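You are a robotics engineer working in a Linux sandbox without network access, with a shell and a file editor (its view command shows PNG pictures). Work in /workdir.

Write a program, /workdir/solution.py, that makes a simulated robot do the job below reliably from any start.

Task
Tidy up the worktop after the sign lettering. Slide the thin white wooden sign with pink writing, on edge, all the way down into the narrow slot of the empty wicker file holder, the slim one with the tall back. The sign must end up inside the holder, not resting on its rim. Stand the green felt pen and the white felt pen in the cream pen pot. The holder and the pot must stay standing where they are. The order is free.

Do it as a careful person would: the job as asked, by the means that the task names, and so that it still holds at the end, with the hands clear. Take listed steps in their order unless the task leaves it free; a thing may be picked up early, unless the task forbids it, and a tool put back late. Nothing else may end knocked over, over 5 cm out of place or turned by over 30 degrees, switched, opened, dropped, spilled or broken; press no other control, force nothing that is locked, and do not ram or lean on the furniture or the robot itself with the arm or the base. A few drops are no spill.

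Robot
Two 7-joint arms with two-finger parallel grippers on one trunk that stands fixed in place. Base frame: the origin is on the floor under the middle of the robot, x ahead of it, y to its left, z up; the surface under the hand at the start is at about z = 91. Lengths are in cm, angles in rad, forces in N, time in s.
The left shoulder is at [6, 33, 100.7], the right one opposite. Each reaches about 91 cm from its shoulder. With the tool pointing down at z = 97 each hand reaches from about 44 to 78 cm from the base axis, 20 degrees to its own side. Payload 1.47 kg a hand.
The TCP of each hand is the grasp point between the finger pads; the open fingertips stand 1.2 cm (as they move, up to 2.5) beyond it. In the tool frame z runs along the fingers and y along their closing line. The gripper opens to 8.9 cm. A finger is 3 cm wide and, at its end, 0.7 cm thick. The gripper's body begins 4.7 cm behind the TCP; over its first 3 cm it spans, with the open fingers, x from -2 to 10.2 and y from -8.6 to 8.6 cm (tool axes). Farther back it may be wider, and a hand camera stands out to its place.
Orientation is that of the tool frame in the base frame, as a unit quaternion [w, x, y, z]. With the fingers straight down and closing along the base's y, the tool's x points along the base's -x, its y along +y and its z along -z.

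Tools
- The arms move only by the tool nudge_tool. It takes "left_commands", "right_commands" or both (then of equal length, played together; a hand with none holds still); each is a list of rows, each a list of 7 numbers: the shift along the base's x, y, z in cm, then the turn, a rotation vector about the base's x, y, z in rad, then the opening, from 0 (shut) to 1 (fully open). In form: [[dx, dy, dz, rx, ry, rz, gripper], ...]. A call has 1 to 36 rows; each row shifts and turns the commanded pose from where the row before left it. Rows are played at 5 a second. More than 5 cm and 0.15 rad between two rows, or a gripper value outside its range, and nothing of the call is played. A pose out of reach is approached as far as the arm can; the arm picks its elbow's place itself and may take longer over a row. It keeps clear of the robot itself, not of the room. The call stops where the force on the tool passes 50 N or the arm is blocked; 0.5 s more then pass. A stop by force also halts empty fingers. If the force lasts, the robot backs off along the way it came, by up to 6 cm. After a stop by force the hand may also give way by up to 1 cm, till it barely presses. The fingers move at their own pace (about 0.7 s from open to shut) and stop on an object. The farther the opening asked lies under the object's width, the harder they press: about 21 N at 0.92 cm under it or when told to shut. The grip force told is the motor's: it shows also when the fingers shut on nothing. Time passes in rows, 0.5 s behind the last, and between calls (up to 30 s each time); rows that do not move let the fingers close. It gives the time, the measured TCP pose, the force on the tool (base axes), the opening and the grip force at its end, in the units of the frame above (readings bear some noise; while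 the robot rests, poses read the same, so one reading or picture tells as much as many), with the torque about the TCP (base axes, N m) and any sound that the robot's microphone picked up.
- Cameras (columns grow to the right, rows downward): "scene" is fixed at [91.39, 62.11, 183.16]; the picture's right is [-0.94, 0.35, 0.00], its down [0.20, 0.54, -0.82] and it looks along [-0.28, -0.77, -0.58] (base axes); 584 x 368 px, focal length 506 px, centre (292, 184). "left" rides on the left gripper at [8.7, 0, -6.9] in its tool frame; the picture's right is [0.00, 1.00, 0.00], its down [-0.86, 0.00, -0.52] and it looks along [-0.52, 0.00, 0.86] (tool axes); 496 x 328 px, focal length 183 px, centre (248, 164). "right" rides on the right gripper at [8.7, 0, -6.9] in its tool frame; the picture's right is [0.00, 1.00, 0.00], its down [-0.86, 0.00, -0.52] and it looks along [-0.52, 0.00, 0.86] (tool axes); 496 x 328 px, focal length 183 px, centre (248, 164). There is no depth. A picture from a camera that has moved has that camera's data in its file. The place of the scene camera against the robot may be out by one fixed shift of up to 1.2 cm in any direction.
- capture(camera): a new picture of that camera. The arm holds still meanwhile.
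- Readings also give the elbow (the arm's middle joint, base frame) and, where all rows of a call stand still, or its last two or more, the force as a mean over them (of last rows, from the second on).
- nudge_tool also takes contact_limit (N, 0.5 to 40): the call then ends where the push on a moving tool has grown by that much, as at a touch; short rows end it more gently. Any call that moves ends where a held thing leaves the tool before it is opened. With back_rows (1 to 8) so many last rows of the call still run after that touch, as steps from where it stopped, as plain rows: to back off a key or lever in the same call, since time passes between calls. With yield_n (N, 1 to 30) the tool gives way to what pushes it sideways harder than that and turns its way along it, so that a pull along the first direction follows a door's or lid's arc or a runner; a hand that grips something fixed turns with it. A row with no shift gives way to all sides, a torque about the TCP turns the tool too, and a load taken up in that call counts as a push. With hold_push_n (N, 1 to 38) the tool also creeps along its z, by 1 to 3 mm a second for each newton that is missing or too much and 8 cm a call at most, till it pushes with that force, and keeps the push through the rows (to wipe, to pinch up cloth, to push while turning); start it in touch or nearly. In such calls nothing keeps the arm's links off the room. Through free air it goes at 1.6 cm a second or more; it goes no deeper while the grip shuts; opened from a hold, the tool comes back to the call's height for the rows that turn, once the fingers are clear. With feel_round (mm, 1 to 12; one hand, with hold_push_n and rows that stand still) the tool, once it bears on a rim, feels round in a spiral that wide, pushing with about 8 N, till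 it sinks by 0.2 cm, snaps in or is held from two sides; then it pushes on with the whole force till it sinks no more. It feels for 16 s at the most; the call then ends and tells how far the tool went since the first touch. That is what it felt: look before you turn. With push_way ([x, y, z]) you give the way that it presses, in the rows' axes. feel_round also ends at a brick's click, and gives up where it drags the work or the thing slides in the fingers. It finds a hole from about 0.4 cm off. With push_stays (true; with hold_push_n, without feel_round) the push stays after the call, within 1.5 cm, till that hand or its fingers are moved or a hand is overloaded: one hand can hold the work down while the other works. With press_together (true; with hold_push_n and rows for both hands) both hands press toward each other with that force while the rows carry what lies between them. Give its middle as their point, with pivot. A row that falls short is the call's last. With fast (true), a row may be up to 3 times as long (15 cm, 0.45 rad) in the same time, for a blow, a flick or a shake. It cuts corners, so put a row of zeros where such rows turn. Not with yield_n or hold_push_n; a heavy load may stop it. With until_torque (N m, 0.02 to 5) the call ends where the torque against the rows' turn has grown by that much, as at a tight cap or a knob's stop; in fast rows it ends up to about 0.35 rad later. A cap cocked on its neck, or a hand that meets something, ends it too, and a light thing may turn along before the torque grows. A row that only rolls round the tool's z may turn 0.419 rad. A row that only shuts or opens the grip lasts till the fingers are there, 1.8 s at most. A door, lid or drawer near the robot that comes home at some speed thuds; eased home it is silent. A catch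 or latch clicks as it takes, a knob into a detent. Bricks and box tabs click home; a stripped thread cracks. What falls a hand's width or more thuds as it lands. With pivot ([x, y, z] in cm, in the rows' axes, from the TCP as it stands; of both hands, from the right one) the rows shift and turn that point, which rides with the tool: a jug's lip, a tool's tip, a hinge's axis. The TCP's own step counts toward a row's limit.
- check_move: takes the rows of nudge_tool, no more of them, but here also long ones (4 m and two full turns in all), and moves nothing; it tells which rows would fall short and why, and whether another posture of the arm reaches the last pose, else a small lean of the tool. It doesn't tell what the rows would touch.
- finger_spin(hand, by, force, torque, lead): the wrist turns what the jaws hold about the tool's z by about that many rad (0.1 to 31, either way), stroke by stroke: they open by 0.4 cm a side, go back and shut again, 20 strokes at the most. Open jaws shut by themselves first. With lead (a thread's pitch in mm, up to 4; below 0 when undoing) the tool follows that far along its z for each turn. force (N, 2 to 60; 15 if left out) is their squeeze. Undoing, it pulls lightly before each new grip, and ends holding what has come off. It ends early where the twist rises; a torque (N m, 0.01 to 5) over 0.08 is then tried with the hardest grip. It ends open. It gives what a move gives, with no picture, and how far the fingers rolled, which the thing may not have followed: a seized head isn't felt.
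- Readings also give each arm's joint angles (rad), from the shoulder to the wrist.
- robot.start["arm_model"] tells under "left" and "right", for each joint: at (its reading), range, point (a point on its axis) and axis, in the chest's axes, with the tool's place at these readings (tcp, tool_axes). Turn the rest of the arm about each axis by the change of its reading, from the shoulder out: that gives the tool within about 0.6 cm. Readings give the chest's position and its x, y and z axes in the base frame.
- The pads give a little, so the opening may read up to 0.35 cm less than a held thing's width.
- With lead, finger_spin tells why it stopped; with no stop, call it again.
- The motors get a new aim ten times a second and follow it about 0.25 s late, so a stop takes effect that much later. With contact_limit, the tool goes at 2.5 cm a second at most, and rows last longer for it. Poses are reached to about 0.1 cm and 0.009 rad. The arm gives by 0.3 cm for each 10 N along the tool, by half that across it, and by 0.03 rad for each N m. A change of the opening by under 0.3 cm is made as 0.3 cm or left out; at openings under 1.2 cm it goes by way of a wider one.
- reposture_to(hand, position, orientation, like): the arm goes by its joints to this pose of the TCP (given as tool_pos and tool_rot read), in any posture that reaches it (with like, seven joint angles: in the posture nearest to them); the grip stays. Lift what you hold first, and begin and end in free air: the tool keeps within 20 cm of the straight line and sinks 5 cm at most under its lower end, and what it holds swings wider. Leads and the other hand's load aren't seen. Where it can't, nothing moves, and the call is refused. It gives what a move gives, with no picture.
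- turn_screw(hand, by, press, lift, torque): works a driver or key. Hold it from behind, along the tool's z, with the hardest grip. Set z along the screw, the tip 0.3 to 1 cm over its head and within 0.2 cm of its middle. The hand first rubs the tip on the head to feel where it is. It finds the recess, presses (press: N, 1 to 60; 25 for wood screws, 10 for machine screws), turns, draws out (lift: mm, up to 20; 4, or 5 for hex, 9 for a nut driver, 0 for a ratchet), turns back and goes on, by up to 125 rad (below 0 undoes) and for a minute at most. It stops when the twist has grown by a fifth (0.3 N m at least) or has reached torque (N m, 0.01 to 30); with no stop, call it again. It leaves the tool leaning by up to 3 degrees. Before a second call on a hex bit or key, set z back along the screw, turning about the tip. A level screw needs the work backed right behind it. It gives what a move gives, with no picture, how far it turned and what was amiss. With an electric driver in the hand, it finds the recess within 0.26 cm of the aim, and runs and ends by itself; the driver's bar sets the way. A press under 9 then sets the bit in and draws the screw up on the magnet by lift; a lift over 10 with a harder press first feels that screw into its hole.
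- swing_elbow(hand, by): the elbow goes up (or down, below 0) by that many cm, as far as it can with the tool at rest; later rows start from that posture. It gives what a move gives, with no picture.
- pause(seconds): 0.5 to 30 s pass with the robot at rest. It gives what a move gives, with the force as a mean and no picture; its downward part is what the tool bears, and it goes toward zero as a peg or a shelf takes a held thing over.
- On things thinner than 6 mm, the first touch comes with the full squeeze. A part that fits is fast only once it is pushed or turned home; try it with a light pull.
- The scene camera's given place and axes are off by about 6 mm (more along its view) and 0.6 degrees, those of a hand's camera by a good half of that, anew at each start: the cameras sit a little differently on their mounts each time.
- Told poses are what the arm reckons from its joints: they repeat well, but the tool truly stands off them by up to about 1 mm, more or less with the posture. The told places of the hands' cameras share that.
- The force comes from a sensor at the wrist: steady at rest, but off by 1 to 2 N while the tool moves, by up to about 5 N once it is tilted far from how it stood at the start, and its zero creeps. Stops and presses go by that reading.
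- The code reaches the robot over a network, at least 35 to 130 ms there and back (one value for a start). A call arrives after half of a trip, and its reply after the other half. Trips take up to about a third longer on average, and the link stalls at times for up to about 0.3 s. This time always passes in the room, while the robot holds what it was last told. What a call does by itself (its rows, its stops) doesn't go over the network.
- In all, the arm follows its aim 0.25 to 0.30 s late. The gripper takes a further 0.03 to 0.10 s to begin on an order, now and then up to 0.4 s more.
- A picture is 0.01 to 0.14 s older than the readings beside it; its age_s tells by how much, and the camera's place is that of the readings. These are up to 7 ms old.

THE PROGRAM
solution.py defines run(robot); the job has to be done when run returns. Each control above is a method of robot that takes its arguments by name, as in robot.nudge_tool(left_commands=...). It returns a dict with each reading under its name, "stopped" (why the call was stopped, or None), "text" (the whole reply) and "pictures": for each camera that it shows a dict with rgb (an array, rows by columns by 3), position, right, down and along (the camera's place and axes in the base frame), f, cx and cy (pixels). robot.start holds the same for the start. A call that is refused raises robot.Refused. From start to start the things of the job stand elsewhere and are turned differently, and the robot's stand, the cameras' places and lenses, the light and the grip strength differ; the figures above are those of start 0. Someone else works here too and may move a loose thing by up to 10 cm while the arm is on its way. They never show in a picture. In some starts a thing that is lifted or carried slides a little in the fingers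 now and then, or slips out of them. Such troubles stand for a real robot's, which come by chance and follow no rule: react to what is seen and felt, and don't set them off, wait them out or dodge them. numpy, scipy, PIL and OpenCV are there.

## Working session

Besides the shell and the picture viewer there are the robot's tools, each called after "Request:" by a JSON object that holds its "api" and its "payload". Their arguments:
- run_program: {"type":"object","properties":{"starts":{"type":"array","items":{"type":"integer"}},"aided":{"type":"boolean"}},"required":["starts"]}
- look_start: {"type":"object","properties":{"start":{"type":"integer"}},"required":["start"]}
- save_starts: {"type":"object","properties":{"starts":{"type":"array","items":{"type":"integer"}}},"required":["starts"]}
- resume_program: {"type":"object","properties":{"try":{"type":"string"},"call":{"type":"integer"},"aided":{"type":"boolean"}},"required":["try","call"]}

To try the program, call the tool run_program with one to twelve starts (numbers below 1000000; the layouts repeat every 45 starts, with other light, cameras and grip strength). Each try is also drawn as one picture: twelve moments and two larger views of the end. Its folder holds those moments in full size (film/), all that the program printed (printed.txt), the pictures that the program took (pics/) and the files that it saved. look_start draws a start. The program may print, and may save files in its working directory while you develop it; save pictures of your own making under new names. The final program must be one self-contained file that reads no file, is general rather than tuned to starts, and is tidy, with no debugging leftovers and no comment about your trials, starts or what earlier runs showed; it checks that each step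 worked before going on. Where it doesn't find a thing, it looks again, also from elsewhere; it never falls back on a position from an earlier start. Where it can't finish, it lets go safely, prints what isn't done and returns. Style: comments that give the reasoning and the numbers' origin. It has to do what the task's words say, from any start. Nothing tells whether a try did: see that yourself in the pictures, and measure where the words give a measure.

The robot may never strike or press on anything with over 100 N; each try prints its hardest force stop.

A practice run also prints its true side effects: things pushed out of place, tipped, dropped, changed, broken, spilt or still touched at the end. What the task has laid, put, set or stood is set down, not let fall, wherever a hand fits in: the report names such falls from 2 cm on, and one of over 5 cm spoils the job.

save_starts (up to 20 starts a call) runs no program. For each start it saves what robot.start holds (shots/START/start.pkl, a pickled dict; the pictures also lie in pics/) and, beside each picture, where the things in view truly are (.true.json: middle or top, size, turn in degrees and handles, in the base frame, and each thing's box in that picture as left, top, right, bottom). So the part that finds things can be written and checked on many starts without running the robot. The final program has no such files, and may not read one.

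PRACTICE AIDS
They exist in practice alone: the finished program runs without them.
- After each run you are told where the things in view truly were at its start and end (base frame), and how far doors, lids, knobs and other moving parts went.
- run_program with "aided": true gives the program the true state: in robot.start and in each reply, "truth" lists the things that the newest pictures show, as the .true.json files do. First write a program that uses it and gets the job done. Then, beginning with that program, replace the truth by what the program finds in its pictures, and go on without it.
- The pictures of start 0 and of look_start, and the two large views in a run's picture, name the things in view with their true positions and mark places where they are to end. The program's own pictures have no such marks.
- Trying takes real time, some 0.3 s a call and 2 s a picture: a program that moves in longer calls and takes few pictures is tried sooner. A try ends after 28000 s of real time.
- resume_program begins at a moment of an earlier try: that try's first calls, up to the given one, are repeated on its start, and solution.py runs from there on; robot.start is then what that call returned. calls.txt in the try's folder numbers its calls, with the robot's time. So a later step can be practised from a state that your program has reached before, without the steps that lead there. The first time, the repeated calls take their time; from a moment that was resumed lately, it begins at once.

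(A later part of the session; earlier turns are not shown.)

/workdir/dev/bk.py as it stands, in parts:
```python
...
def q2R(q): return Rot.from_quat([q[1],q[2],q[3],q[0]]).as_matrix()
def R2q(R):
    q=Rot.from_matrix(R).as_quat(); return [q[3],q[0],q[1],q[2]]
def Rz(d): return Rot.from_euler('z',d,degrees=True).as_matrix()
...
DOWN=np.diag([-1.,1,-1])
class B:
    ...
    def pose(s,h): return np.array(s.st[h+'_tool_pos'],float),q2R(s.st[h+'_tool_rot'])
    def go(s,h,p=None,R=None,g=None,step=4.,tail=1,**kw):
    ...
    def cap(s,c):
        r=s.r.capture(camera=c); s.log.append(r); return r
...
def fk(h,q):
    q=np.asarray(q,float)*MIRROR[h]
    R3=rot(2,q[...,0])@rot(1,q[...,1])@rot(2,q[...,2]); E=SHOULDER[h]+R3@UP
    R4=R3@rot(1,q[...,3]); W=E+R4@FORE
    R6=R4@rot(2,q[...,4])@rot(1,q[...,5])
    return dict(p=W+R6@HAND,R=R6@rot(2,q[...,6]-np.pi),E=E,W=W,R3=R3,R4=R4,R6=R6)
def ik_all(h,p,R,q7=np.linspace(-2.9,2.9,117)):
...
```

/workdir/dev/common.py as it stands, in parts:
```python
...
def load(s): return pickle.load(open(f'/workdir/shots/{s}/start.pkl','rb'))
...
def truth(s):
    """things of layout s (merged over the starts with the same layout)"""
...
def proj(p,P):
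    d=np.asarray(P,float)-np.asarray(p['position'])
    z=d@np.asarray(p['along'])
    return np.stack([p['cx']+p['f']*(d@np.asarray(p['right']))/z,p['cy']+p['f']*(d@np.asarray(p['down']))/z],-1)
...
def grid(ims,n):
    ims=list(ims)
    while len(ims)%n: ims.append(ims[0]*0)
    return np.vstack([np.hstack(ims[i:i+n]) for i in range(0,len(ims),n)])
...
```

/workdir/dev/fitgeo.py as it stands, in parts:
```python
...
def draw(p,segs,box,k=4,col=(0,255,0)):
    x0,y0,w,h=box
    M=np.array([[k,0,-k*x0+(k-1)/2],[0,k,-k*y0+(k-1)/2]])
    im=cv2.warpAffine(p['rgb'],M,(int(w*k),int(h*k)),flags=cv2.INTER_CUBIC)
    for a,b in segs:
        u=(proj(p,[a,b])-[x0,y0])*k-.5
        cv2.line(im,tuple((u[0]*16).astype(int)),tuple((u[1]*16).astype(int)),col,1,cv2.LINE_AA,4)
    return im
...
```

View /workdir/dev/m.png

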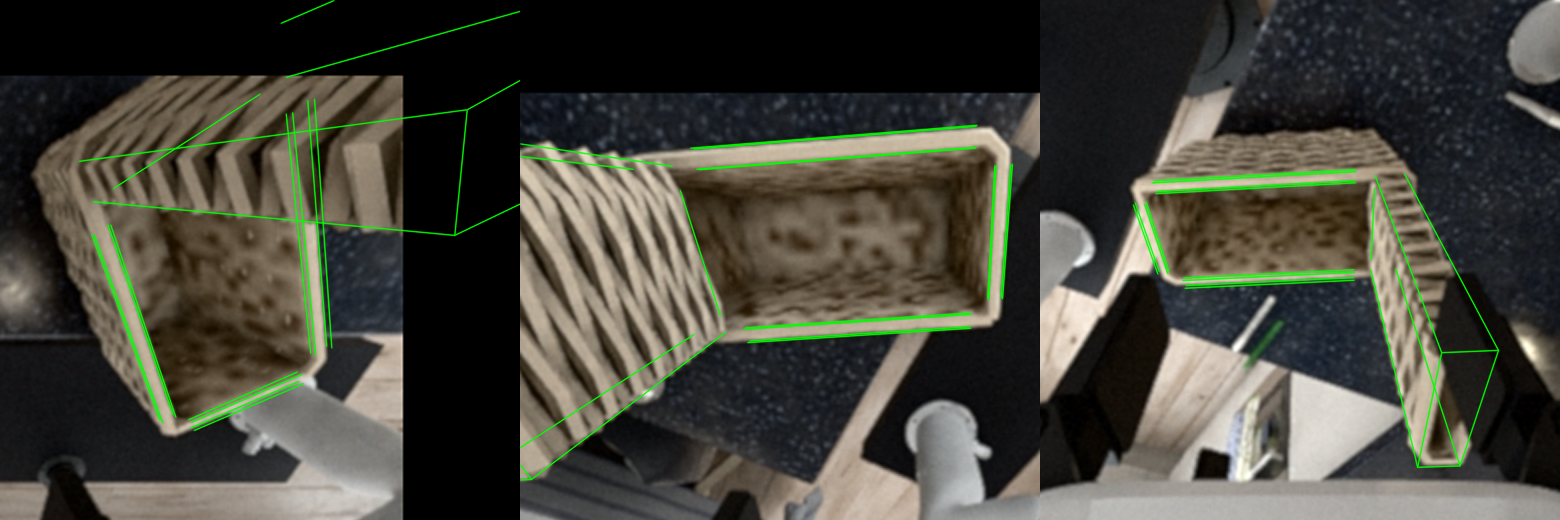

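```bash
cd /workdir; ls; ls dev runs | head -100; cat dev/common.py; cat dev/base.py; cat dev/kin.py
```

```text
dev
pics
runs
shots
solution.py
start0
dev:
base.py
bk.py
common.py
fitgeo.py
kin.py
m.png
m1.png
m2.png
m3.png
mont.py
summ.py
x1.py
x2.py
x3.py
x4.py
x5.py
x6.py

runs:
002_start1
005_start12
008_start78
009_start78
010_start13
010_start14
010_start23
010_start30
010_start32
010_start5
010_start8
011_start23
011_start53
011_start8
012_start103
012_start13
012_start23
012_start58
012_start68
012_start8
013_start26
import json,pickle,numpy as np,cv2,os
from PIL import Image
def load(s): return pickle.load(open(f'/workdir/shots/{s}/start.pkl','rb'))
_T={}
def truth(s):
    """things of layout s (merged over the starts with the same layout)"""
    if s in _T: return _T[s]
    out={'lying':[], 'red':[]}
    for k in range(s%45,1000,45):
        if not os.path.exists(f'/workdir/shots/{k}'): continue
        for c in ['scene','right','left']:
            for t in json.load(open(f'/workdir/shots/{k}/pics/000_{c}.true.json'))['things']:
                p=t.get('centre',t.get('top'))
                if t['name']=='leaflet basket': out['holder']=(p[0],p[1],t['yaw'])
                elif t['name'] in('band pot','pen pot'): out['pot']=(p[0],p[1],t['yaw'])
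                elif t['name']=='wooden plaque': out['sign']=(p[0],p[1],t['yaw'])
                elif t['name']=='felt pen':
                    key='lying' if t['tilt']>45 else 'red'
                    e=(p[0],p[1],t['yaw'])
                    if e not in out[key]: out[key].append(e)
    _T[s]=out
    return out
def proj(p,P):
    d=np.asarray(P,float)-np.asarray(p['position'])
    z=d@np.asarray(p['along'])
    return np.stack([p['cx']+p['f']*(d@np.asarray(p['right']))/z,p['cy']+p['f']*(d@np.asarray(p['down']))/z],-1)
def place(pts,x,y,yaw,z=91.):
    c,s=np.cos(np.radians(yaw)),np.sin(np.radians(yaw))
    return np.asarray(pts,float)@np.array([[c,s,0],[-s,c,0],[0,0,1]])+[x,y,z]
def ray(p,u,v):
    d=np.asarray(p['along'])+(u-p['cx'])/p['f']*np.asarray(p['right'])+(v-p['cy'])/p['f']*np.asarray(p['down'])
    return d/np.linalg.norm(d)
def grid(ims,n):
    ims=list(ims)
    while len(ims)%n: ims.append(ims[0]*0)
    return np.vstack([np.hstack(ims[i:i+n]) for i in range(0,len(ims),n)])
def loadpic(path):
    p=json.load(open(path.replace('.png','.json')))
    for k in('position','right','down','along'): p[k]=np.array(p[k])
    p['rgb']=np.array(Image.open(path).convert('RGB'))
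    return p
import numpy as np, pickle, time
from scipy.spatial.transform import Rotation as Rot
def q2R(q): return Rot.from_quat([q[1],q[2],q[3],q[0]]).as_matrix()
def R2q(R):
    q=Rot.from_matrix(R).as_quat(); return [q[3],q[0],q[1],q[2]]
def Rz(d): return Rot.from_euler('z',d,degrees=True).as_matrix()
def Ry(d): return Rot.from_euler('y',d,degrees=True).as_matrix()
def Rx(d): return Rot.from_euler('x',d,degrees=True).as_matrix()
VERB=False
DOWN=np.diag([-1.,1,-1])
class B:
    def __init__(s,robot):
        s.r=robot; s.st=robot.start; s.g={'left':1.,'right':1.}; s.log=[]
    def pose(s,h): return np.array(s.st[h+'_tool_pos'],float),q2R(s.st[h+'_tool_rot'])
    def go(s,h,p=None,R=None,g=None,step=4.,tail=1,**kw):
        p0,R0=s.pose(h)
        p=p0 if p is None else np.array(p,float); R=R0 if R is None else R
        if g is not None: s.g[h]=g
        rv=Rot.from_matrix(R@R0.T).as_rotvec(); d=p-p0
        n=max(1,int(np.ceil(max(np.linalg.norm(d)/step,np.linalg.norm(rv)/0.14))))
        rows=[[*(d/n),*(rv/n),s.g[h]]]*n+[[0,0,0,0,0,0,s.g[h]]]*tail
        for i in range(0,len(rows),36):
            s.st=s.r.nudge_tool(**{h+'_commands':[list(map(float,r)) for r in rows[i:i+36]]},**kw)
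        p1,R1=s.pose(h)
        if VERB: print('go',h,p.round(1),'err',(p1-p).round(2),round(np.degrees(Rot.from_matrix(R1@R.T).magnitude()),2),'F',s.st[h+'_contact_force'],'open',s.st[h+'_opening'],s.st[h+'_grasp_force'],s.st['stopped'],list(s.st.get('pictures',{})))
        return s.st
    def cap(s,c):
        r=s.r.capture(camera=c); s.log.append(r); return r
def find(st,name):
    return [t for t in st['truth'] if t['name']==name]
SHOULDER={'left':np.array([6,33,100.7]),'right':np.array([6,-33,100.7])}
MIRROR={'left':np.array([-1,1,-1,1,-1,1,-1.]),'right':np.ones(7)}
QLO=np.array([-3.054,-2.024,-3.054,-0.05,-3.054,-1.658,-3.054]); QHI=np.array([3.054,2.059,3.054,3.159,3.054,3.106,3.054])
def rot(ax,a):
    a=np.asarray(a,float); c,s=np.cos(a),np.sin(a); R=np.zeros(a.shape+(3,3)); i,j=(ax+1)%3,(ax+2)%3
    R[...,ax,ax]=1; R[...,i,i]=c; R[...,j,j]=c; R[...,j,i]=s; R[...,i,j]=-s
    return R
UP,FORE,HAND=np.array([5.25,0,29.3]),np.array([-7.75,0,34.25]),np.array([-7.6,0,24.7])
def fk(h,q):
    q=np.asarray(q,float)*MIRROR[h]
    R3=rot(2,q[...,0])@rot(1,q[...,1])@rot(2,q[...,2]); E=SHOULDER[h]+R3@UP
    R4=R3@rot(1,q[...,3]); W=E+R4@FORE
    R6=R4@rot(2,q[...,4])@rot(1,q[...,5])
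    return dict(p=W+R6@HAND,R=R6@rot(2,q[...,6]-np.pi),E=E,W=W,R3=R3,R4=R4,R6=R6)
def ik_all(h,p,R,q7=np.linspace(-2.9,2.9,117)):
    R6=R@rot(2,np.pi-q7); W=p-R6@HAND; v=SHOULDER[h]-W; d2=(v*v).sum(-1)
    a,b=np.linalg.norm(UP),np.linalg.norm(FORE)
    c=(d2-a*a-b*b)/(2*a*b); q4=np.arccos(np.clip(c,-1,1))+np.arctan2(5.25,29.3)+np.arctan2(7.75,34.25)
    v4=-FORE-rot(1,-q4)@UP; v6=np.einsum('nij,ni->nj',R6,v)
    r=np.hypot(v6[:,0],v6[:,2]); k=v4[:,2]/r; ok=(abs(c)<1)&(abs(k)<1); out=[]
    for s in(1,-1):
        q6=s*np.arccos(np.clip(k,-1,1))-np.arctan2(v6[:,0],v6[:,2])
        w=np.einsum('nij,nj->ni',rot(1,q6),v6); q5=np.arctan2(v4[:,1],v4[:,0])-np.arctan2(w[:,1],w[:,0])
        R3=R6@rot(1,-q6)@rot(2,-q5)@rot(1,-q4)
        for t in(1,-1):
            q=np.stack([np.arctan2(t*R3[:,1,2],t*R3[:,0,2]),t*np.arccos(np.clip(R3[:,2,2],-1,1)),np.arctan2(t*R3[:,2,1],-t*R3[:,2,0]),q4,q5,q6,q7],1)
            q=((q+np.pi)%(2*np.pi)-np.pi)*MIRROR[h]
            out.append(q[ok&(q>QLO).all(1)&(q<QHI).all(1)])
    return np.concatenate(out)
```

```bash
cd /workdir; cat dev/fitgeo.py; cat dev/x6.py; cat dev/mont.py; ls shots/0 shots/0/pics; cat shots/0/pics/*scene.true.json
```

```text
import sys; sys.path.insert(0,'/workdir/dev')
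from common import *
from scipy.optimize import least_squares
from scipy.ndimage import map_coordinates
from scipy.spatial.transform import Rotation as Rot
np.set_printoptions(precision=2,suppress=True,linewidth=200)
def adj(p,e):
    """camera with mount error e (shift in cam axes, rotvec)"""
    A=np.stack([p['right'],p['down'],p['along']],1)
    B=A@Rot.from_rotvec(e[3:]).as_matrix()
    q=dict(p); q['position']=p['position']+A@e[:3]; q['right'],q['down'],q['along']=B.T
    return q
def prof(g,uv,n,r):
    o=np.arange(-r,r+.01,.25)
    X=uv[:,None]+n[:,None]*o[None,:,None]
    return o,map_coordinates(g,[X[...,1]-.5,X[...,0]-.5],order=1,mode='nearest')
def draw(p,segs,box,k=4,col=(0,255,0)):
    x0,y0,w,h=box
    M=np.array([[k,0,-k*x0+(k-1)/2],[0,k,-k*y0+(k-1)/2]])
    im=cv2.warpAffine(p['rgb'],M,(int(w*k),int(h*k)),flags=cv2.INTER_CUBIC)
    for a,b in segs:
        u=(proj(p,[a,b])-[x0,y0])*k-.5
        cv2.line(im,tuple((u[0]*16).astype(int)),tuple((u[1]*16).astype(int)),col,1,cv2.LINE_AA,4)
    return im
def boxedges(lo,hi):
    out=[]
    for ax in range(3):
        a,b=[i for i in range(3) if i!=ax]
        for sa in(0,1):
            for sb in(0,1):
                P=np.zeros((2,3));P[:,ax]=lo[ax],hi[ax];P[:,a]=(lo,hi)[sa][a];P[:,b]=(lo,hi)[sb][b]
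                n1=np.zeros(3);n1[a]=2*sa-1;n2=np.zeros(3);n2[b]=2*sb-1
                out.append((P[0],P[1],n1,n2))
    return out
def best(h,p,R):
    Q=ik_all(h,np.array(p,float),R)
    if not len(Q): return None,1e9
    f=fk(h,Q); c=-f['E'][:,2]+30*np.maximum(abs(Q[:,6])-2,0)+10*abs(Q[:,2])+5*abs(Q[:,4])+50*np.maximum(Q[:,3]-2.4,0)
    return Q[c.argmin()],c.min()
def frame(z,y):
    z=np.array(z,float);z/=np.linalg.norm(z);y=np.array(y,float);y/=np.linalg.norm(y); return np.stack([np.cross(y,z),y,z],1)
def run(robot):
    b=B(robot); log=[]
    def rep(h,p,R):
        q,c=best(h,p,R); b.st=robot.reposture_to(hand=h,position=list(map(float,p)),orientation=R2q(R),like=list(map(float,q)))
    b.go('left',[35,25,120]); b.go('right',[35,-30,120])
    # right camera looks along +y, level
    R=frame([0,np.cos(.543),np.sin(.543)],[1,0,0])
    R=R if R[2,0]>0 else R@Rz(180)
    rep('right',[40,-14,118],R)
    for yaw in(90,180):
        rep('left',[40,12,114],Rz(yaw)@DOWN)
        for g in (1,.5,.3,.07):
            b.go('left',g=g,tail=4); r=b.cap('right'); log.append((dict(b.st),r['pictures']['right']))
    r=b.cap('scene'); log.append((dict(b.st),r['pictures']['scene']))
    r=b.cap('left'); log.append((dict(b.st),r['pictures']['left']))
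    pickle.dump(log,open('log.pkl','wb'))
import sys,pickle,numpy as np,cv2
from PIL import Image
a,b=int(sys.argv[1]),int(sys.argv[2]); cam=sys.argv[3]
ims=[]
for s in range(a,b):
    d=pickle.load(open(f'shots/{s}/start.pkl','rb'))
    im=d['pictures'][cam]['rgb'].copy()
    im=cv2.resize(im,(584,368))
    cv2.putText(im,str(s),(5,25),0,0.8,(255,255,0),2)
    ims.append(im)
while len(ims)%3: ims.append(ims[0]*0)
Image.fromarray(np.vstack([np.hstack(ims[i:i+3]) for i in range(0,len(ims),3)])).save('dev/m.png')
shots/0:
pics
start.pkl

shots/0/pics:
000_left.json
000_left.png
000_left.true.json
000_right.json
000_right.png
000_right.true.json
000_scene.json
000_scene.png
000_scene.true.json
{"time_s": 0.0, "things": [{"name": "felt pen", "centre": [38.5, -54.1, 91.5], "size": [1.1, 1.1, 14.2], "yaw": -45.0, "tilt": 89, "foot_top_z": [90.9, 92.1], "box": [310, 176, 330, 202]}, {"name": "band pot", "top": [54.4, -64.0, 91.4], "size": [5.0, 5.0], "yaw": -142.0}, {"name": "felt pen", "centre": [38.8, -48.8, 91.5], "size": [1.1, 1.1, 14.2], "yaw": -45.0, "tilt": 89, "foot_top_z": [90.9, 92.1], "box": [316, 185, 336, 213]}, {"name": "wooden plaque", "centre": [53.0, -21.8, 98.7], "size": [18.0, 4.0, 15.3], "yaw": 158.0, "tilt": 0, "foot_top_z": [91.0, 106.3], "box": [280, 220, 356, 279]}, {"name": "felt pen", "centre": [53.4, -62.7, 98.5], "size": [1.1, 1.1, 14.2], "yaw": -52.0, "tilt": 0, "foot_top_z": [91.4, 105.6], "box": [264, 143, 267, 161]}, {"name": "felt pen", "centre": [53.1, -65.0, 98.5], "size": [1.1, 1.1, 14.2], "yaw": -52.0, "tilt": 0, "foot_top_z": [91.4, 105.6], "box": [262, 139, 266, 161]}, {"name": "pen pot", "centre": [54.4, -64.0, 96.0], "size": [8.0, 7.6, 10.0], "yaw": -142.0, "tilt": 0, "foot_top_z": [91.0, 101.0], "box": [248, 148, 274, 188]}]}
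```

View /workdir/start0/pics/000_scene.png

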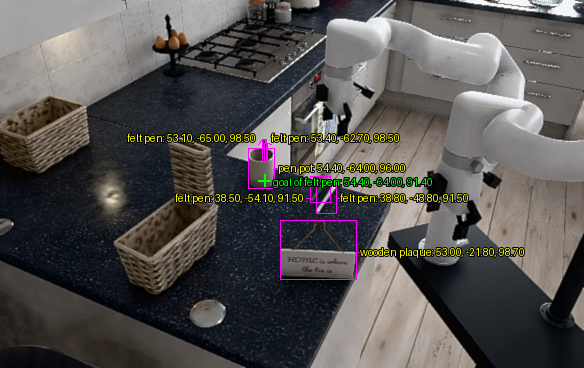

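```bash
cd /workdir; python dev/mont.py 0 12 scene; ls runs/002_start1 runs/005_start12 runs/008_start78 runs/009_start78; ls runs/*/pics | head -80; cat dev/x4.py dev/x5.py
```

```text
runs/002_start1:
pics

runs/005_start12:
calls.txt
film
film.png
log.pkl
pics
printed.txt
solution.py

runs/008_start78:
calls.txt
film
film.png
pics
printed.txt
solution.py
walk.pkl

runs/009_start78:
calls.txt
film
film.png
pics
printed.txt
solution.py
runs/002_start1/pics:
000_left.json
000_left.png
000_right.json
000_right.png
000_scene.json
000_scene.png

runs/005_start12/pics:
000_left.json
000_left.png
000_right.json
000_right.png
000_scene.json
000_scene.png
003_left.json
003_left.png
005_left.json
005_left.png
008_left.json
008_left.png
009_scene.json
009_scene.png
011_left.json
011_left.png
014_left.json
014_left.png
015_scene.json
015_scene.png
017_left.json
017_left.png
019_left.json
019_left.png
020_scene.json
020_scene.png
022_left.json
022_left.png
026_left.json
026_left.png
027_scene.json
027_scene.png
030_left.json
030_left.png
032_left.json
032_left.png
034_left.json
034_left.png
037_left.json
037_left.png

runs/008_start78/pics:
000_left.json
000_left.png
000_right.json
000_right.png
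000_scene.json
000_scene.png
006_left.json
006_left.png
008_left.json
008_left.png
009_scene.json
009_scene.png
011_left.json
011_left.png
013_left.json
013_left.png
016_left.json
016_left.png
017_scene.json
017_scene.png
019_left.json
019_left.png
021_left.json
021_left.png
024_left.json
024_left.png

runs/009_start78/pics:
000_left.json
def best(h,p,R):
    Q=ik_all(h,np.array(p,float),R)
    if not len(Q): return None,1e9
    f=fk(h,Q); c=-f['E'][:,2]+30*np.maximum(abs(Q[:,6])-2,0)+10*abs(Q[:,2])+5*abs(Q[:,4])+50*np.maximum(Q[:,3]-2.4,0)
    return Q[c.argmin()],c.min()
def frame(z,y):
    z=np.array(z,float);z/=np.linalg.norm(z);y=np.array(y,float);y/=np.linalg.norm(y); return np.stack([np.cross(y,z),y,z],1)
def run(robot):
    b=B(robot); h='left'
    np.set_printoptions(precision=2,suppress=True,linewidth=200)
    t=find(robot.start,'wooden plaque')[0]; sp=np.array([*t['centre'][:2],91]); S=Rz(t['yaw'])
    def show(tag):
        r=b.cap(h); t=find(r,'wooden plaque')
        if not t: t=find(b.cap('scene'),'wooden plaque')
        t=t[0]; p,R=b.pose(h)
        print('##',tag,'in tool',R.T@(t['centre']-p),'z',t['centre'][2],'yaw',t['yaw'],'tilt',t['tilt'],'open',b.st[h+'_opening'],b.st[h+'_grasp_force'],b.st[h+'_contact_force'],b.st['stopped'])
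    K=np.array([0,.4,13.7]); u=np.array([0,.615,.788]); n=np.array([0,.788,-.615]); X=np.array([1.,0,0])
    s60,c60=np.sin(1.05),np.cos(1.05)
    V={-71:('G1 down',[0,1.2,14.0],[0,0,-1],X,.5),
       -78:('G1 along neck',K+.3*u,-u,X,.5),
       -144:('G1 pitch60',K+1.0*u+1.3*np.array([0,s60,-c60])+[0,0,.9],[0,s60,-c60],X,.5),
       153:('G2 along neck',K,-u,n,.3),
       -123:('G2 sideways',K+1.5*u+1.2*X,s60*X-c60*u,n,.3),
       172:('G3 corner',[8,-1.68,6.6],[0,0,-1],[0,1,0],.3),
       -61:('G1 pitch60 back',K+1.0*u+1.3*np.array([0,-s60,-c60])+[0,0,.9],[0,-s60,-c60],X,.5)}
    name,tip,z,y,g=V[t['yaw']]
    opts=[]
    for s in(1,-1):
        R=S@frame(z,s*np.array(y)); p=sp+S@np.array(tip)-2.47*R[:,2]; pre=p-8*R[:,2]+[0,0,3]
        q,c=best(h,pre,R); opts.append((c+(0 if R[2,0]>-.1 else 100),q,p,pre,R))
    c,q,p,pre,R=min(opts,key=lambda o:o[0]); print('##',name,c,q)
    b.go(h,[28,30,124],g=g)
    b.st=robot.reposture_to(hand=h,position=list(map(float,pre+[0,0,5])),orientation=R2q(R),like=list(map(float,q)))
    b.go(h,p-6*R[:,2],R); b.go(h,p,R,step=1); show('at')
    b.go(h,g=0,tail=4); show('shut')
    b.go(h,p+[0,0,2],R,step=.5); show('lift2')
    b.go(h,p+[0,0,12],R,step=2); show('lift12'); b.cap('scene')
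    b.go(h,p+[-6,6,12],Rz(20)@R,step=3); show('move')
    b.go(h,p+[0,0,12],R,step=3); show('back')
    b.st=robot.pause(seconds=5); show('wait')
    b.go(h,p+[0,0,1.5],R,step=2); b.go(h,p+[0,0,-.6],R,step=.3,contact_limit=1.5); show('down')
    b.go(h,g=g,tail=4); show('open')
    b.go(h,p-6*R[:,2],R,step=1); show('away')
def best(h,p,R):
    Q=ik_all(h,np.array(p,float),R)
    if not len(Q): return None,1e9
    f=fk(h,Q); c=-f['E'][:,2]+30*np.maximum(abs(Q[:,6])-2,0)+10*abs(Q[:,2])+5*abs(Q[:,4])+50*np.maximum(Q[:,3]-2.4,0)
    return Q[c.argmin()],c.min()
def frame(z,y):
    z=np.array(z,float);z/=np.linalg.norm(z);y=np.array(y,float);y/=np.linalg.norm(y); return np.stack([np.cross(y,z),y,z],1)
def run(robot):
    b=B(robot); h='left'
    np.set_printoptions(precision=2,suppress=True,linewidth=200)
    t=find(robot.start,'wooden plaque')[0]; sp=np.array([*t['centre'][:2],91]); S=Rz(t['yaw'])
    out=[]
    def show(tag):
        t=find(b.st,'wooden plaque')[0]; p,R=b.pose(h)
        out.append(f"{tag}@{b.st['t']} {R.T@(t['centre']-p)} t{t['tilt']} o{b.st[h+'_opening']}")
        if b.st[h+'_opening']<.1: raise StopIteration
    K=np.array([0,.4,13.7]); u=np.array([0,.615,.788]); n=np.array([0,.788,-.615]); X=np.array([1.,0,0])
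    s60,c60=np.sin(1.05),np.cos(1.05)
    V={'G1d':([0,1.2,14.0],[0,0,-1],X,.5),
       'G1p':(K+1.0*u+1.3*np.array([0,s60,-c60])+[0,0,.9],[0,s60,-c60],X,.5),
       'G2':(K,-u,n,.3),
       'G3':([8,-1.68,6.6],[0,0,-1],[0,1,0],.3)}
    tip,z,y,g=V[NAME]
    opts=[]
    for s in(1,-1):
        R=S@frame(z,s*np.array(y)); p=sp+S@np.array(tip)-2.47*R[:,2]; pre=p-9*R[:,2]
        q,c=best(h,pre,R); opts.append((c+(0 if R[2,0]>-.1 else 100),q,p,pre,R))
    c,q,p,pre,R=min(opts,key=lambda o:o[0])
    b.go(h,[28,30,124],g=g)
    b.st=robot.reposture_to(hand=h,position=list(map(float,pre)),orientation=R2q(R),like=list(map(float,q)))
    try:
        b.go(h,p,R,step=1); b.cap('scene')
        b.go(h,g=0,tail=4); show('shut'); out.append(str(b.st[h+'_grasp_force']))
        for dz in(2,6,12):
            b.go(h,p+[0,0,dz],R,step=1); show(f'z{dz}')
        b.go(h,p+[-6,6,12],Rz(20)@R,step=3); show('move')
        b.go(h,p+[0,0,12],R,step=3); show('back')
        b.st=robot.pause(seconds=15); show('wait')
        b.go(h,p+[0,0,1.5],R,step=2); b.go(h,p+[0,0,-.6],R,step=.3,contact_limit=1.5); show('down')
        b.go(h,g=g,tail=4); show('open')
        b.go(h,p-6*R[:,2],R,step=1); show('away')
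    except StopIteration: pass
    print(NAME,' | '.join(out))
```

View /workdir/dev/m.png

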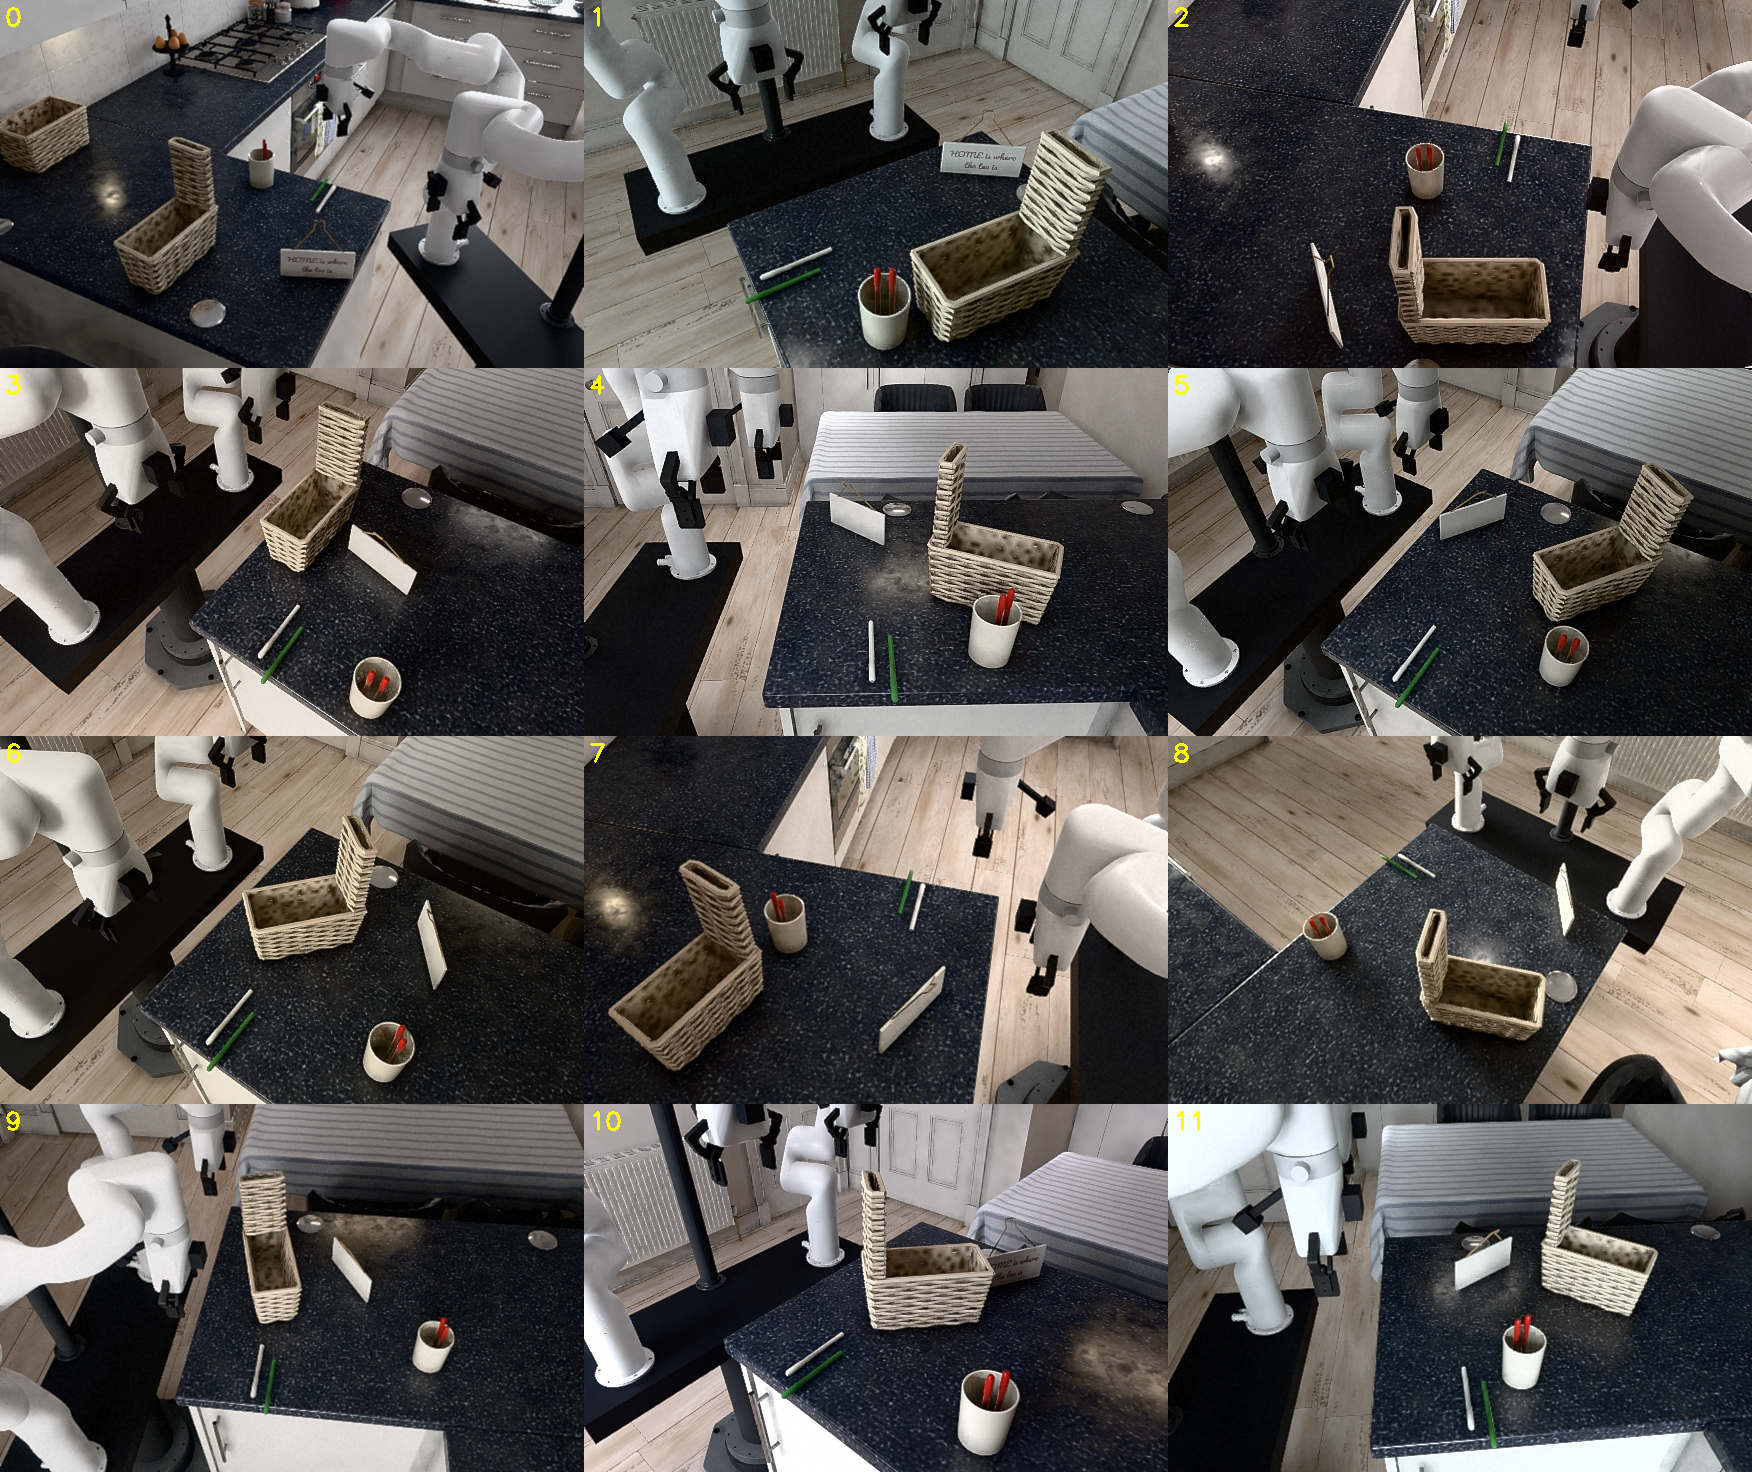

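```bash
cd /workdir; cat > dev/t1.py <<'E'
import sys; sys.path.insert(0,'/workdir/dev')
from fitgeo import *
exec(open('dev/bk.py').read())
# choose views where the hand is large and seen along tool x or y
c=[]
for s in range(100):
    d=load(s); p=d['pictures']['scene']
    for h in('left','right'):
        f=fk(h,d[h+'_joint angles']); u=proj(p,[f['p']+f['R']@[0,0,2],f['W']])
        if (u>5).all() and (u[:,0]<579).all() and (u[:,1]<363).all():
            v=f['p']-p['position']; L=np.linalg.norm(v); w=f['R'].T@v/L
            c.append((s,h,p['f']/L,w))
for ax in(0,1):
    for e in sorted(c,key=lambda e:-e[2]*abs(e[3][ax])**3)[:6]: print(ax,e)
E
python dev/t1.py
```

```text
0 (76, 'right', np.float64(6.546059951723992), array([0.71, 0.18, 0.68]))
0 (78, 'right', np.float64(4.333997111093936), array([0.74, 0.24, 0.62]))
0 (33, 'right', np.float64(4.000624129444403), array([0.76, 0.12, 0.63]))
0 (43, 'left', np.float64(4.058840046151207), array([0.73, 0.03, 0.68]))
0 (57, 'right', np.float64(3.9380370237249673), array([0.73, 0.2 , 0.65]))
0 (93, 'right', np.float64(5.158072295693495), array([ 0.63, -0.07,  0.77]))
1 (71, 'right', np.float64(8.684935719693154), array([-0.28,  0.71,  0.65]))
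1 (52, 'right', np.float64(3.697159337614634), array([-0.07, -0.92,  0.38]))
1 (53, 'left', np.float64(5.751403338550646), array([ 0.11, -0.8 ,  0.59]))
1 (52, 'left', np.float64(4.545904309125118), array([-0.05, -0.85,  0.52]))
1 (37, 'right', np.float64(3.907382107846055), array([ 0.02, -0.88,  0.48]))
1 (26, 'right', np.float64(5.064115891496395), array([0.28, 0.8 , 0.53]))
```

```bash
cd /workdir; cat > dev/x7.py <<'E'
def best(h,p,R):
    Q=ik_all(h,np.array(p,float),R)
    if not len(Q): return None,1e9
    f=fk(h,Q); c=-f['E'][:,2]+30*np.maximum(abs(Q[:,6])-2,0)+10*abs(Q[:,2])+5*abs(Q[:,4])+50*np.maximum(Q[:,3]-2.4,0)
    return Q[c.argmin()],c.min()
def frame(z,y):
    z=np.array(z,float);z/=np.linalg.norm(z);y=np.array(y,float);y/=np.linalg.norm(y); return np.stack([np.cross(y,z),y,z],1)
def run(robot):
    b=B(robot); log=[]
    np.set_printoptions(precision=2,suppress=True,linewidth=200)
    def rep(h,p,R):
        q,c=best(h,p,R); q0=np.array(b.st[h+'_joint angles'])
        n=int(np.ceil(abs(q-q0).max()/.7))
        for i in range(1,n+1):
            qi=q0+(q-q0)*i/n; f=fk(h,qi)
            t=b.st['t']
            try:
                b.st=robot.reposture_to(hand=h,position=list(map(float,f['p'])),orientation=R2q(f['R']),like=list(map(float,qi)))
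                print(h,i,n,f['p'],'dq',np.array(b.st[h+'_joint angles'])-qi,'dp',b.pose(h)[0]-f['p'],round(b.st['t']-t,1),b.st['stopped'])
            except robot.Refused as e: print(h,i,n,f['p'],'refused',e)
        print(b.st['text'])
    b.go('left',[35,25,120]); b.go('right',[35,-30,120])
    R=frame([0,np.cos(.1),-np.sin(.1)],[1,0,0])
    R=R if R[2,0]>0 else R@Rz(180)
    rep('right',[42,-10,121],R)
    for yaw in(90,180):
        rep('left',[42,14,112],Rz(yaw)@DOWN)
        for g in (1,.5,.07):
            b.go('left',g=g,tail=4); r=b.cap('right'); log.append((dict(b.st),r['pictures']['right']))
    r=b.cap('scene'); log.append((dict(b.st),r['pictures']['scene']))
    r=b.cap('left'); log.append((dict(b.st),r['pictures']['left']))
    pickle.dump(log,open('log.pkl','wb'))
E
cat dev/bk.py dev/x7.py > solution.py; python -c "
import sys; sys.path.insert(0,'dev')
from common import *
print(truth(26))"
```

```text
{'lying': [(60.5, -16.0, 0.0), (57.0, -12.1, 0.0)], 'red': [], 'pot': (82.2, 2.2, -169.0), 'sign': (67.9, 23.8, 100.0)}
```

Request:
{"api": "run_program", "payload": {"starts": [26], "aided": true}}

```text
start 26: the program ran to its end; ended at 27 s after 25 calls; force stops 0; side effects: none; picture: runs/014_start26/film.png
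truly, at the start (base frame, cm): felt pen middle [60.5, -16.0, 91.5], turned 0.0 degrees; band pot top [82.2, 2.2, 91.4], turned -169.0 degrees; felt pen middle [57.0, -12.1, 91.5], turned 0.0 degrees; wooden plaque middle [67.9, 23.8, 98.7], turned 100.0 degrees
truly, at the end (base frame, cm): felt pen middle [60.5, -16.0, 91.5], turned 0.0 degrees; band pot top [82.2, 2.2, 91.4], turned -169.0 degrees; felt pen middle [57.0, -12.1, 91.5], turned 0.0 degrees; wooden plaque middle [67.9, 23.8, 98.7], turned 100.0 degrees; felt pen middle [80.6, 1.9, 98.5], turned -79.0 degrees; felt pen middle [81.9, 3.8, 98.5], turned -79.0 degrees
71, 127.39]
right_tool_pos: [42.05, -10.03, 121.0]
right_tool_rot: [-0.472, 0.527, 0.524, 0.474]
right_contact_force: [-0.7, -0.2, -0.2]
right_torque: [0.13, 0.05, -0.07]
right_opening: 8.88
right_grasp_force: 0.0
right_joint angles: [0.147, -0.389, -0.152, 2.286, 1.421, 1.51, -1.895]
right_elbow: [-0.1, -34.7, 129.8]
chest position: [0.0, -0.0, 100.7]
chest axes: [[1.0, 0.0, 0.0001], [0.0, 1.0, 0.0], [-0.0001, 0.0, 1.0]]
left 1 3 [ 36.19  20.65 119.27] dq [-0.01  0.    0.01 -0.   -0.   -0.    0.  ] dp [ 0.05 -0.03 -0.05] 1.2 None
left 2 3 [ 38.7   16.79 116.4 ] dq [-0.01  0.    0.01 -0.    0.    0.    0.  ] dp [ 0.03 -0.07  0.01] 1.3 None
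left 3 3 [ 42.  14. 112.] dq [-0.  0.  0. -0.  0.  0. -0.] dp [ 0.05 -0.02  0.06] 1.3 None
t: 11.2
left_tool_pos: [42.05, 13.98, 112.06]
left_tool_rot: [-0.001, -0.706, 0.708, 0.0]
left_contact_force: [0.0, 0.4, 0.4]
left_torque: [-0.06, 0.01, -0.01]
left_opening: 8.88
left_grasp_force: 0.1
left_joint angles: [0.398, -0.223, 0.075, 1.836, 0.019, 1.529, -1.103]
left_elbow: [4.6, 33.2, 130.41]
right_tool_pos: [42.01, -10.0, 120.98]
right_tool_rot: [-0.473, 0.526, 0.525, 0.474]
right_contact_force: [-0.6, 0.0, 0.1]
right_torque: [0.08, 0.04, -0.06]
right_opening: 8.88
right_grasp_force: 0.0
right_joint angles: [0.147, -0.391, -0.152, 2.288, 1.421, 1.51, -1.897]
right_elbow: [-0.2, -34.72, 129.8]
chest position: [0.01, 0.01, 100.7]
chest axes: [[1.0, 0.0, 0.0001], [0.0, 1.0, -0.0001], [-0.0001, 0.0001, 1.0]]
left 1 3 [ 41.96  13.98 112.06] dq [-0.02 -0.    0.01  0.    0.   -0.    0.  ] dp [ 0.02  0.04 -0.05] 1.4 None
left 2 3 [ 41.97  13.99 112.04] dq [-0.02 -0.    0.02  0.    0.   -0.   -0.  ] dp [ 0.02 -0.01 -0.01] 1.4 None
left 3 3 [ 42.  14. 112.] dq [ 0.02 -0.   -0.02  0.   -0.01 -0.    0.  ] dp [0.   0.02 0.03] 1.4 None
t: 21.1
left_tool_pos: [42.0, 14.02, 112.03]
left_tool_rot: [-0.001, 1.0, -0.001, 0.001]
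left_contact_force: [0.1, 0.1, 0.2]
left_torque: [-0.02, 0.01, 0.01]
left_opening: 0.67
left_grasp_force: 0.0
left_joint angles: [0.586, -0.229, -0.086, 1.841, -0.021, 1.527, 0.503]
left_elbow: [5.0, 34.19, 130.39]
right_tool_pos: [42.02, -10.0, 120.98]
right_tool_rot: [-0.472, 0.526, 0.525, 0.474]
right_contact_force: [-0.5, 0.2, -0.2]
right_torque: [0.12, 0.05, -0.06]
right_opening: 8.88
right_grasp_force: 0.0
right_joint angles: [0.147, -0.391, -0.152, 2.288, 1.421, 1.51, -1.897]
right_elbow: [-0.2, -34.72, 129.8]
chest position: [0.01, -0.0, 100.7]
chest axes: [[1.0, 0.0, 0.0], [0.0, 1.0, 0.0], [0.0, 0.0, 1.0]]
```

```bash
cd /workdir; cat > dev/t2.py <<'E'
import sys; sys.path.insert(0,'/workdir/dev')
from fitgeo import *
exec(open('dev/bk.py').read())
L=pickle.load(open('runs/014_start26/log.pkl','rb'))
ims=[]
for i in (0,1,2,3):
    st,p=L[i]; P=np.array(st['left_tool_pos']); R=q2R(st['left_tool_rot'])
    for k in('position','right','down','along'): p[k]=np.array(p[k])
    ax=1 if i<3 else 0
    segs=[]
    for a in range(-10,11,5):
        e=np.zeros((2,3)); e[:,ax]=a; e[:,2]=-30,5; segs.append(P+e@R.T)
    for z in range(-30,6,5):
        e=np.zeros((2,3)); e[:,ax]=-10,10; e[:,2]=z; segs.append(P+e@R.T)
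    p['rgb']=(255*(p['rgb']/255.)**.6).astype(np.uint8)
    ims.append(draw(p,segs,(170,0,156,250),3))
Image.fromarray(grid(ims,4)).save('dev/m.png')
E
python dev/t2.py
```

```text
(no output)
```

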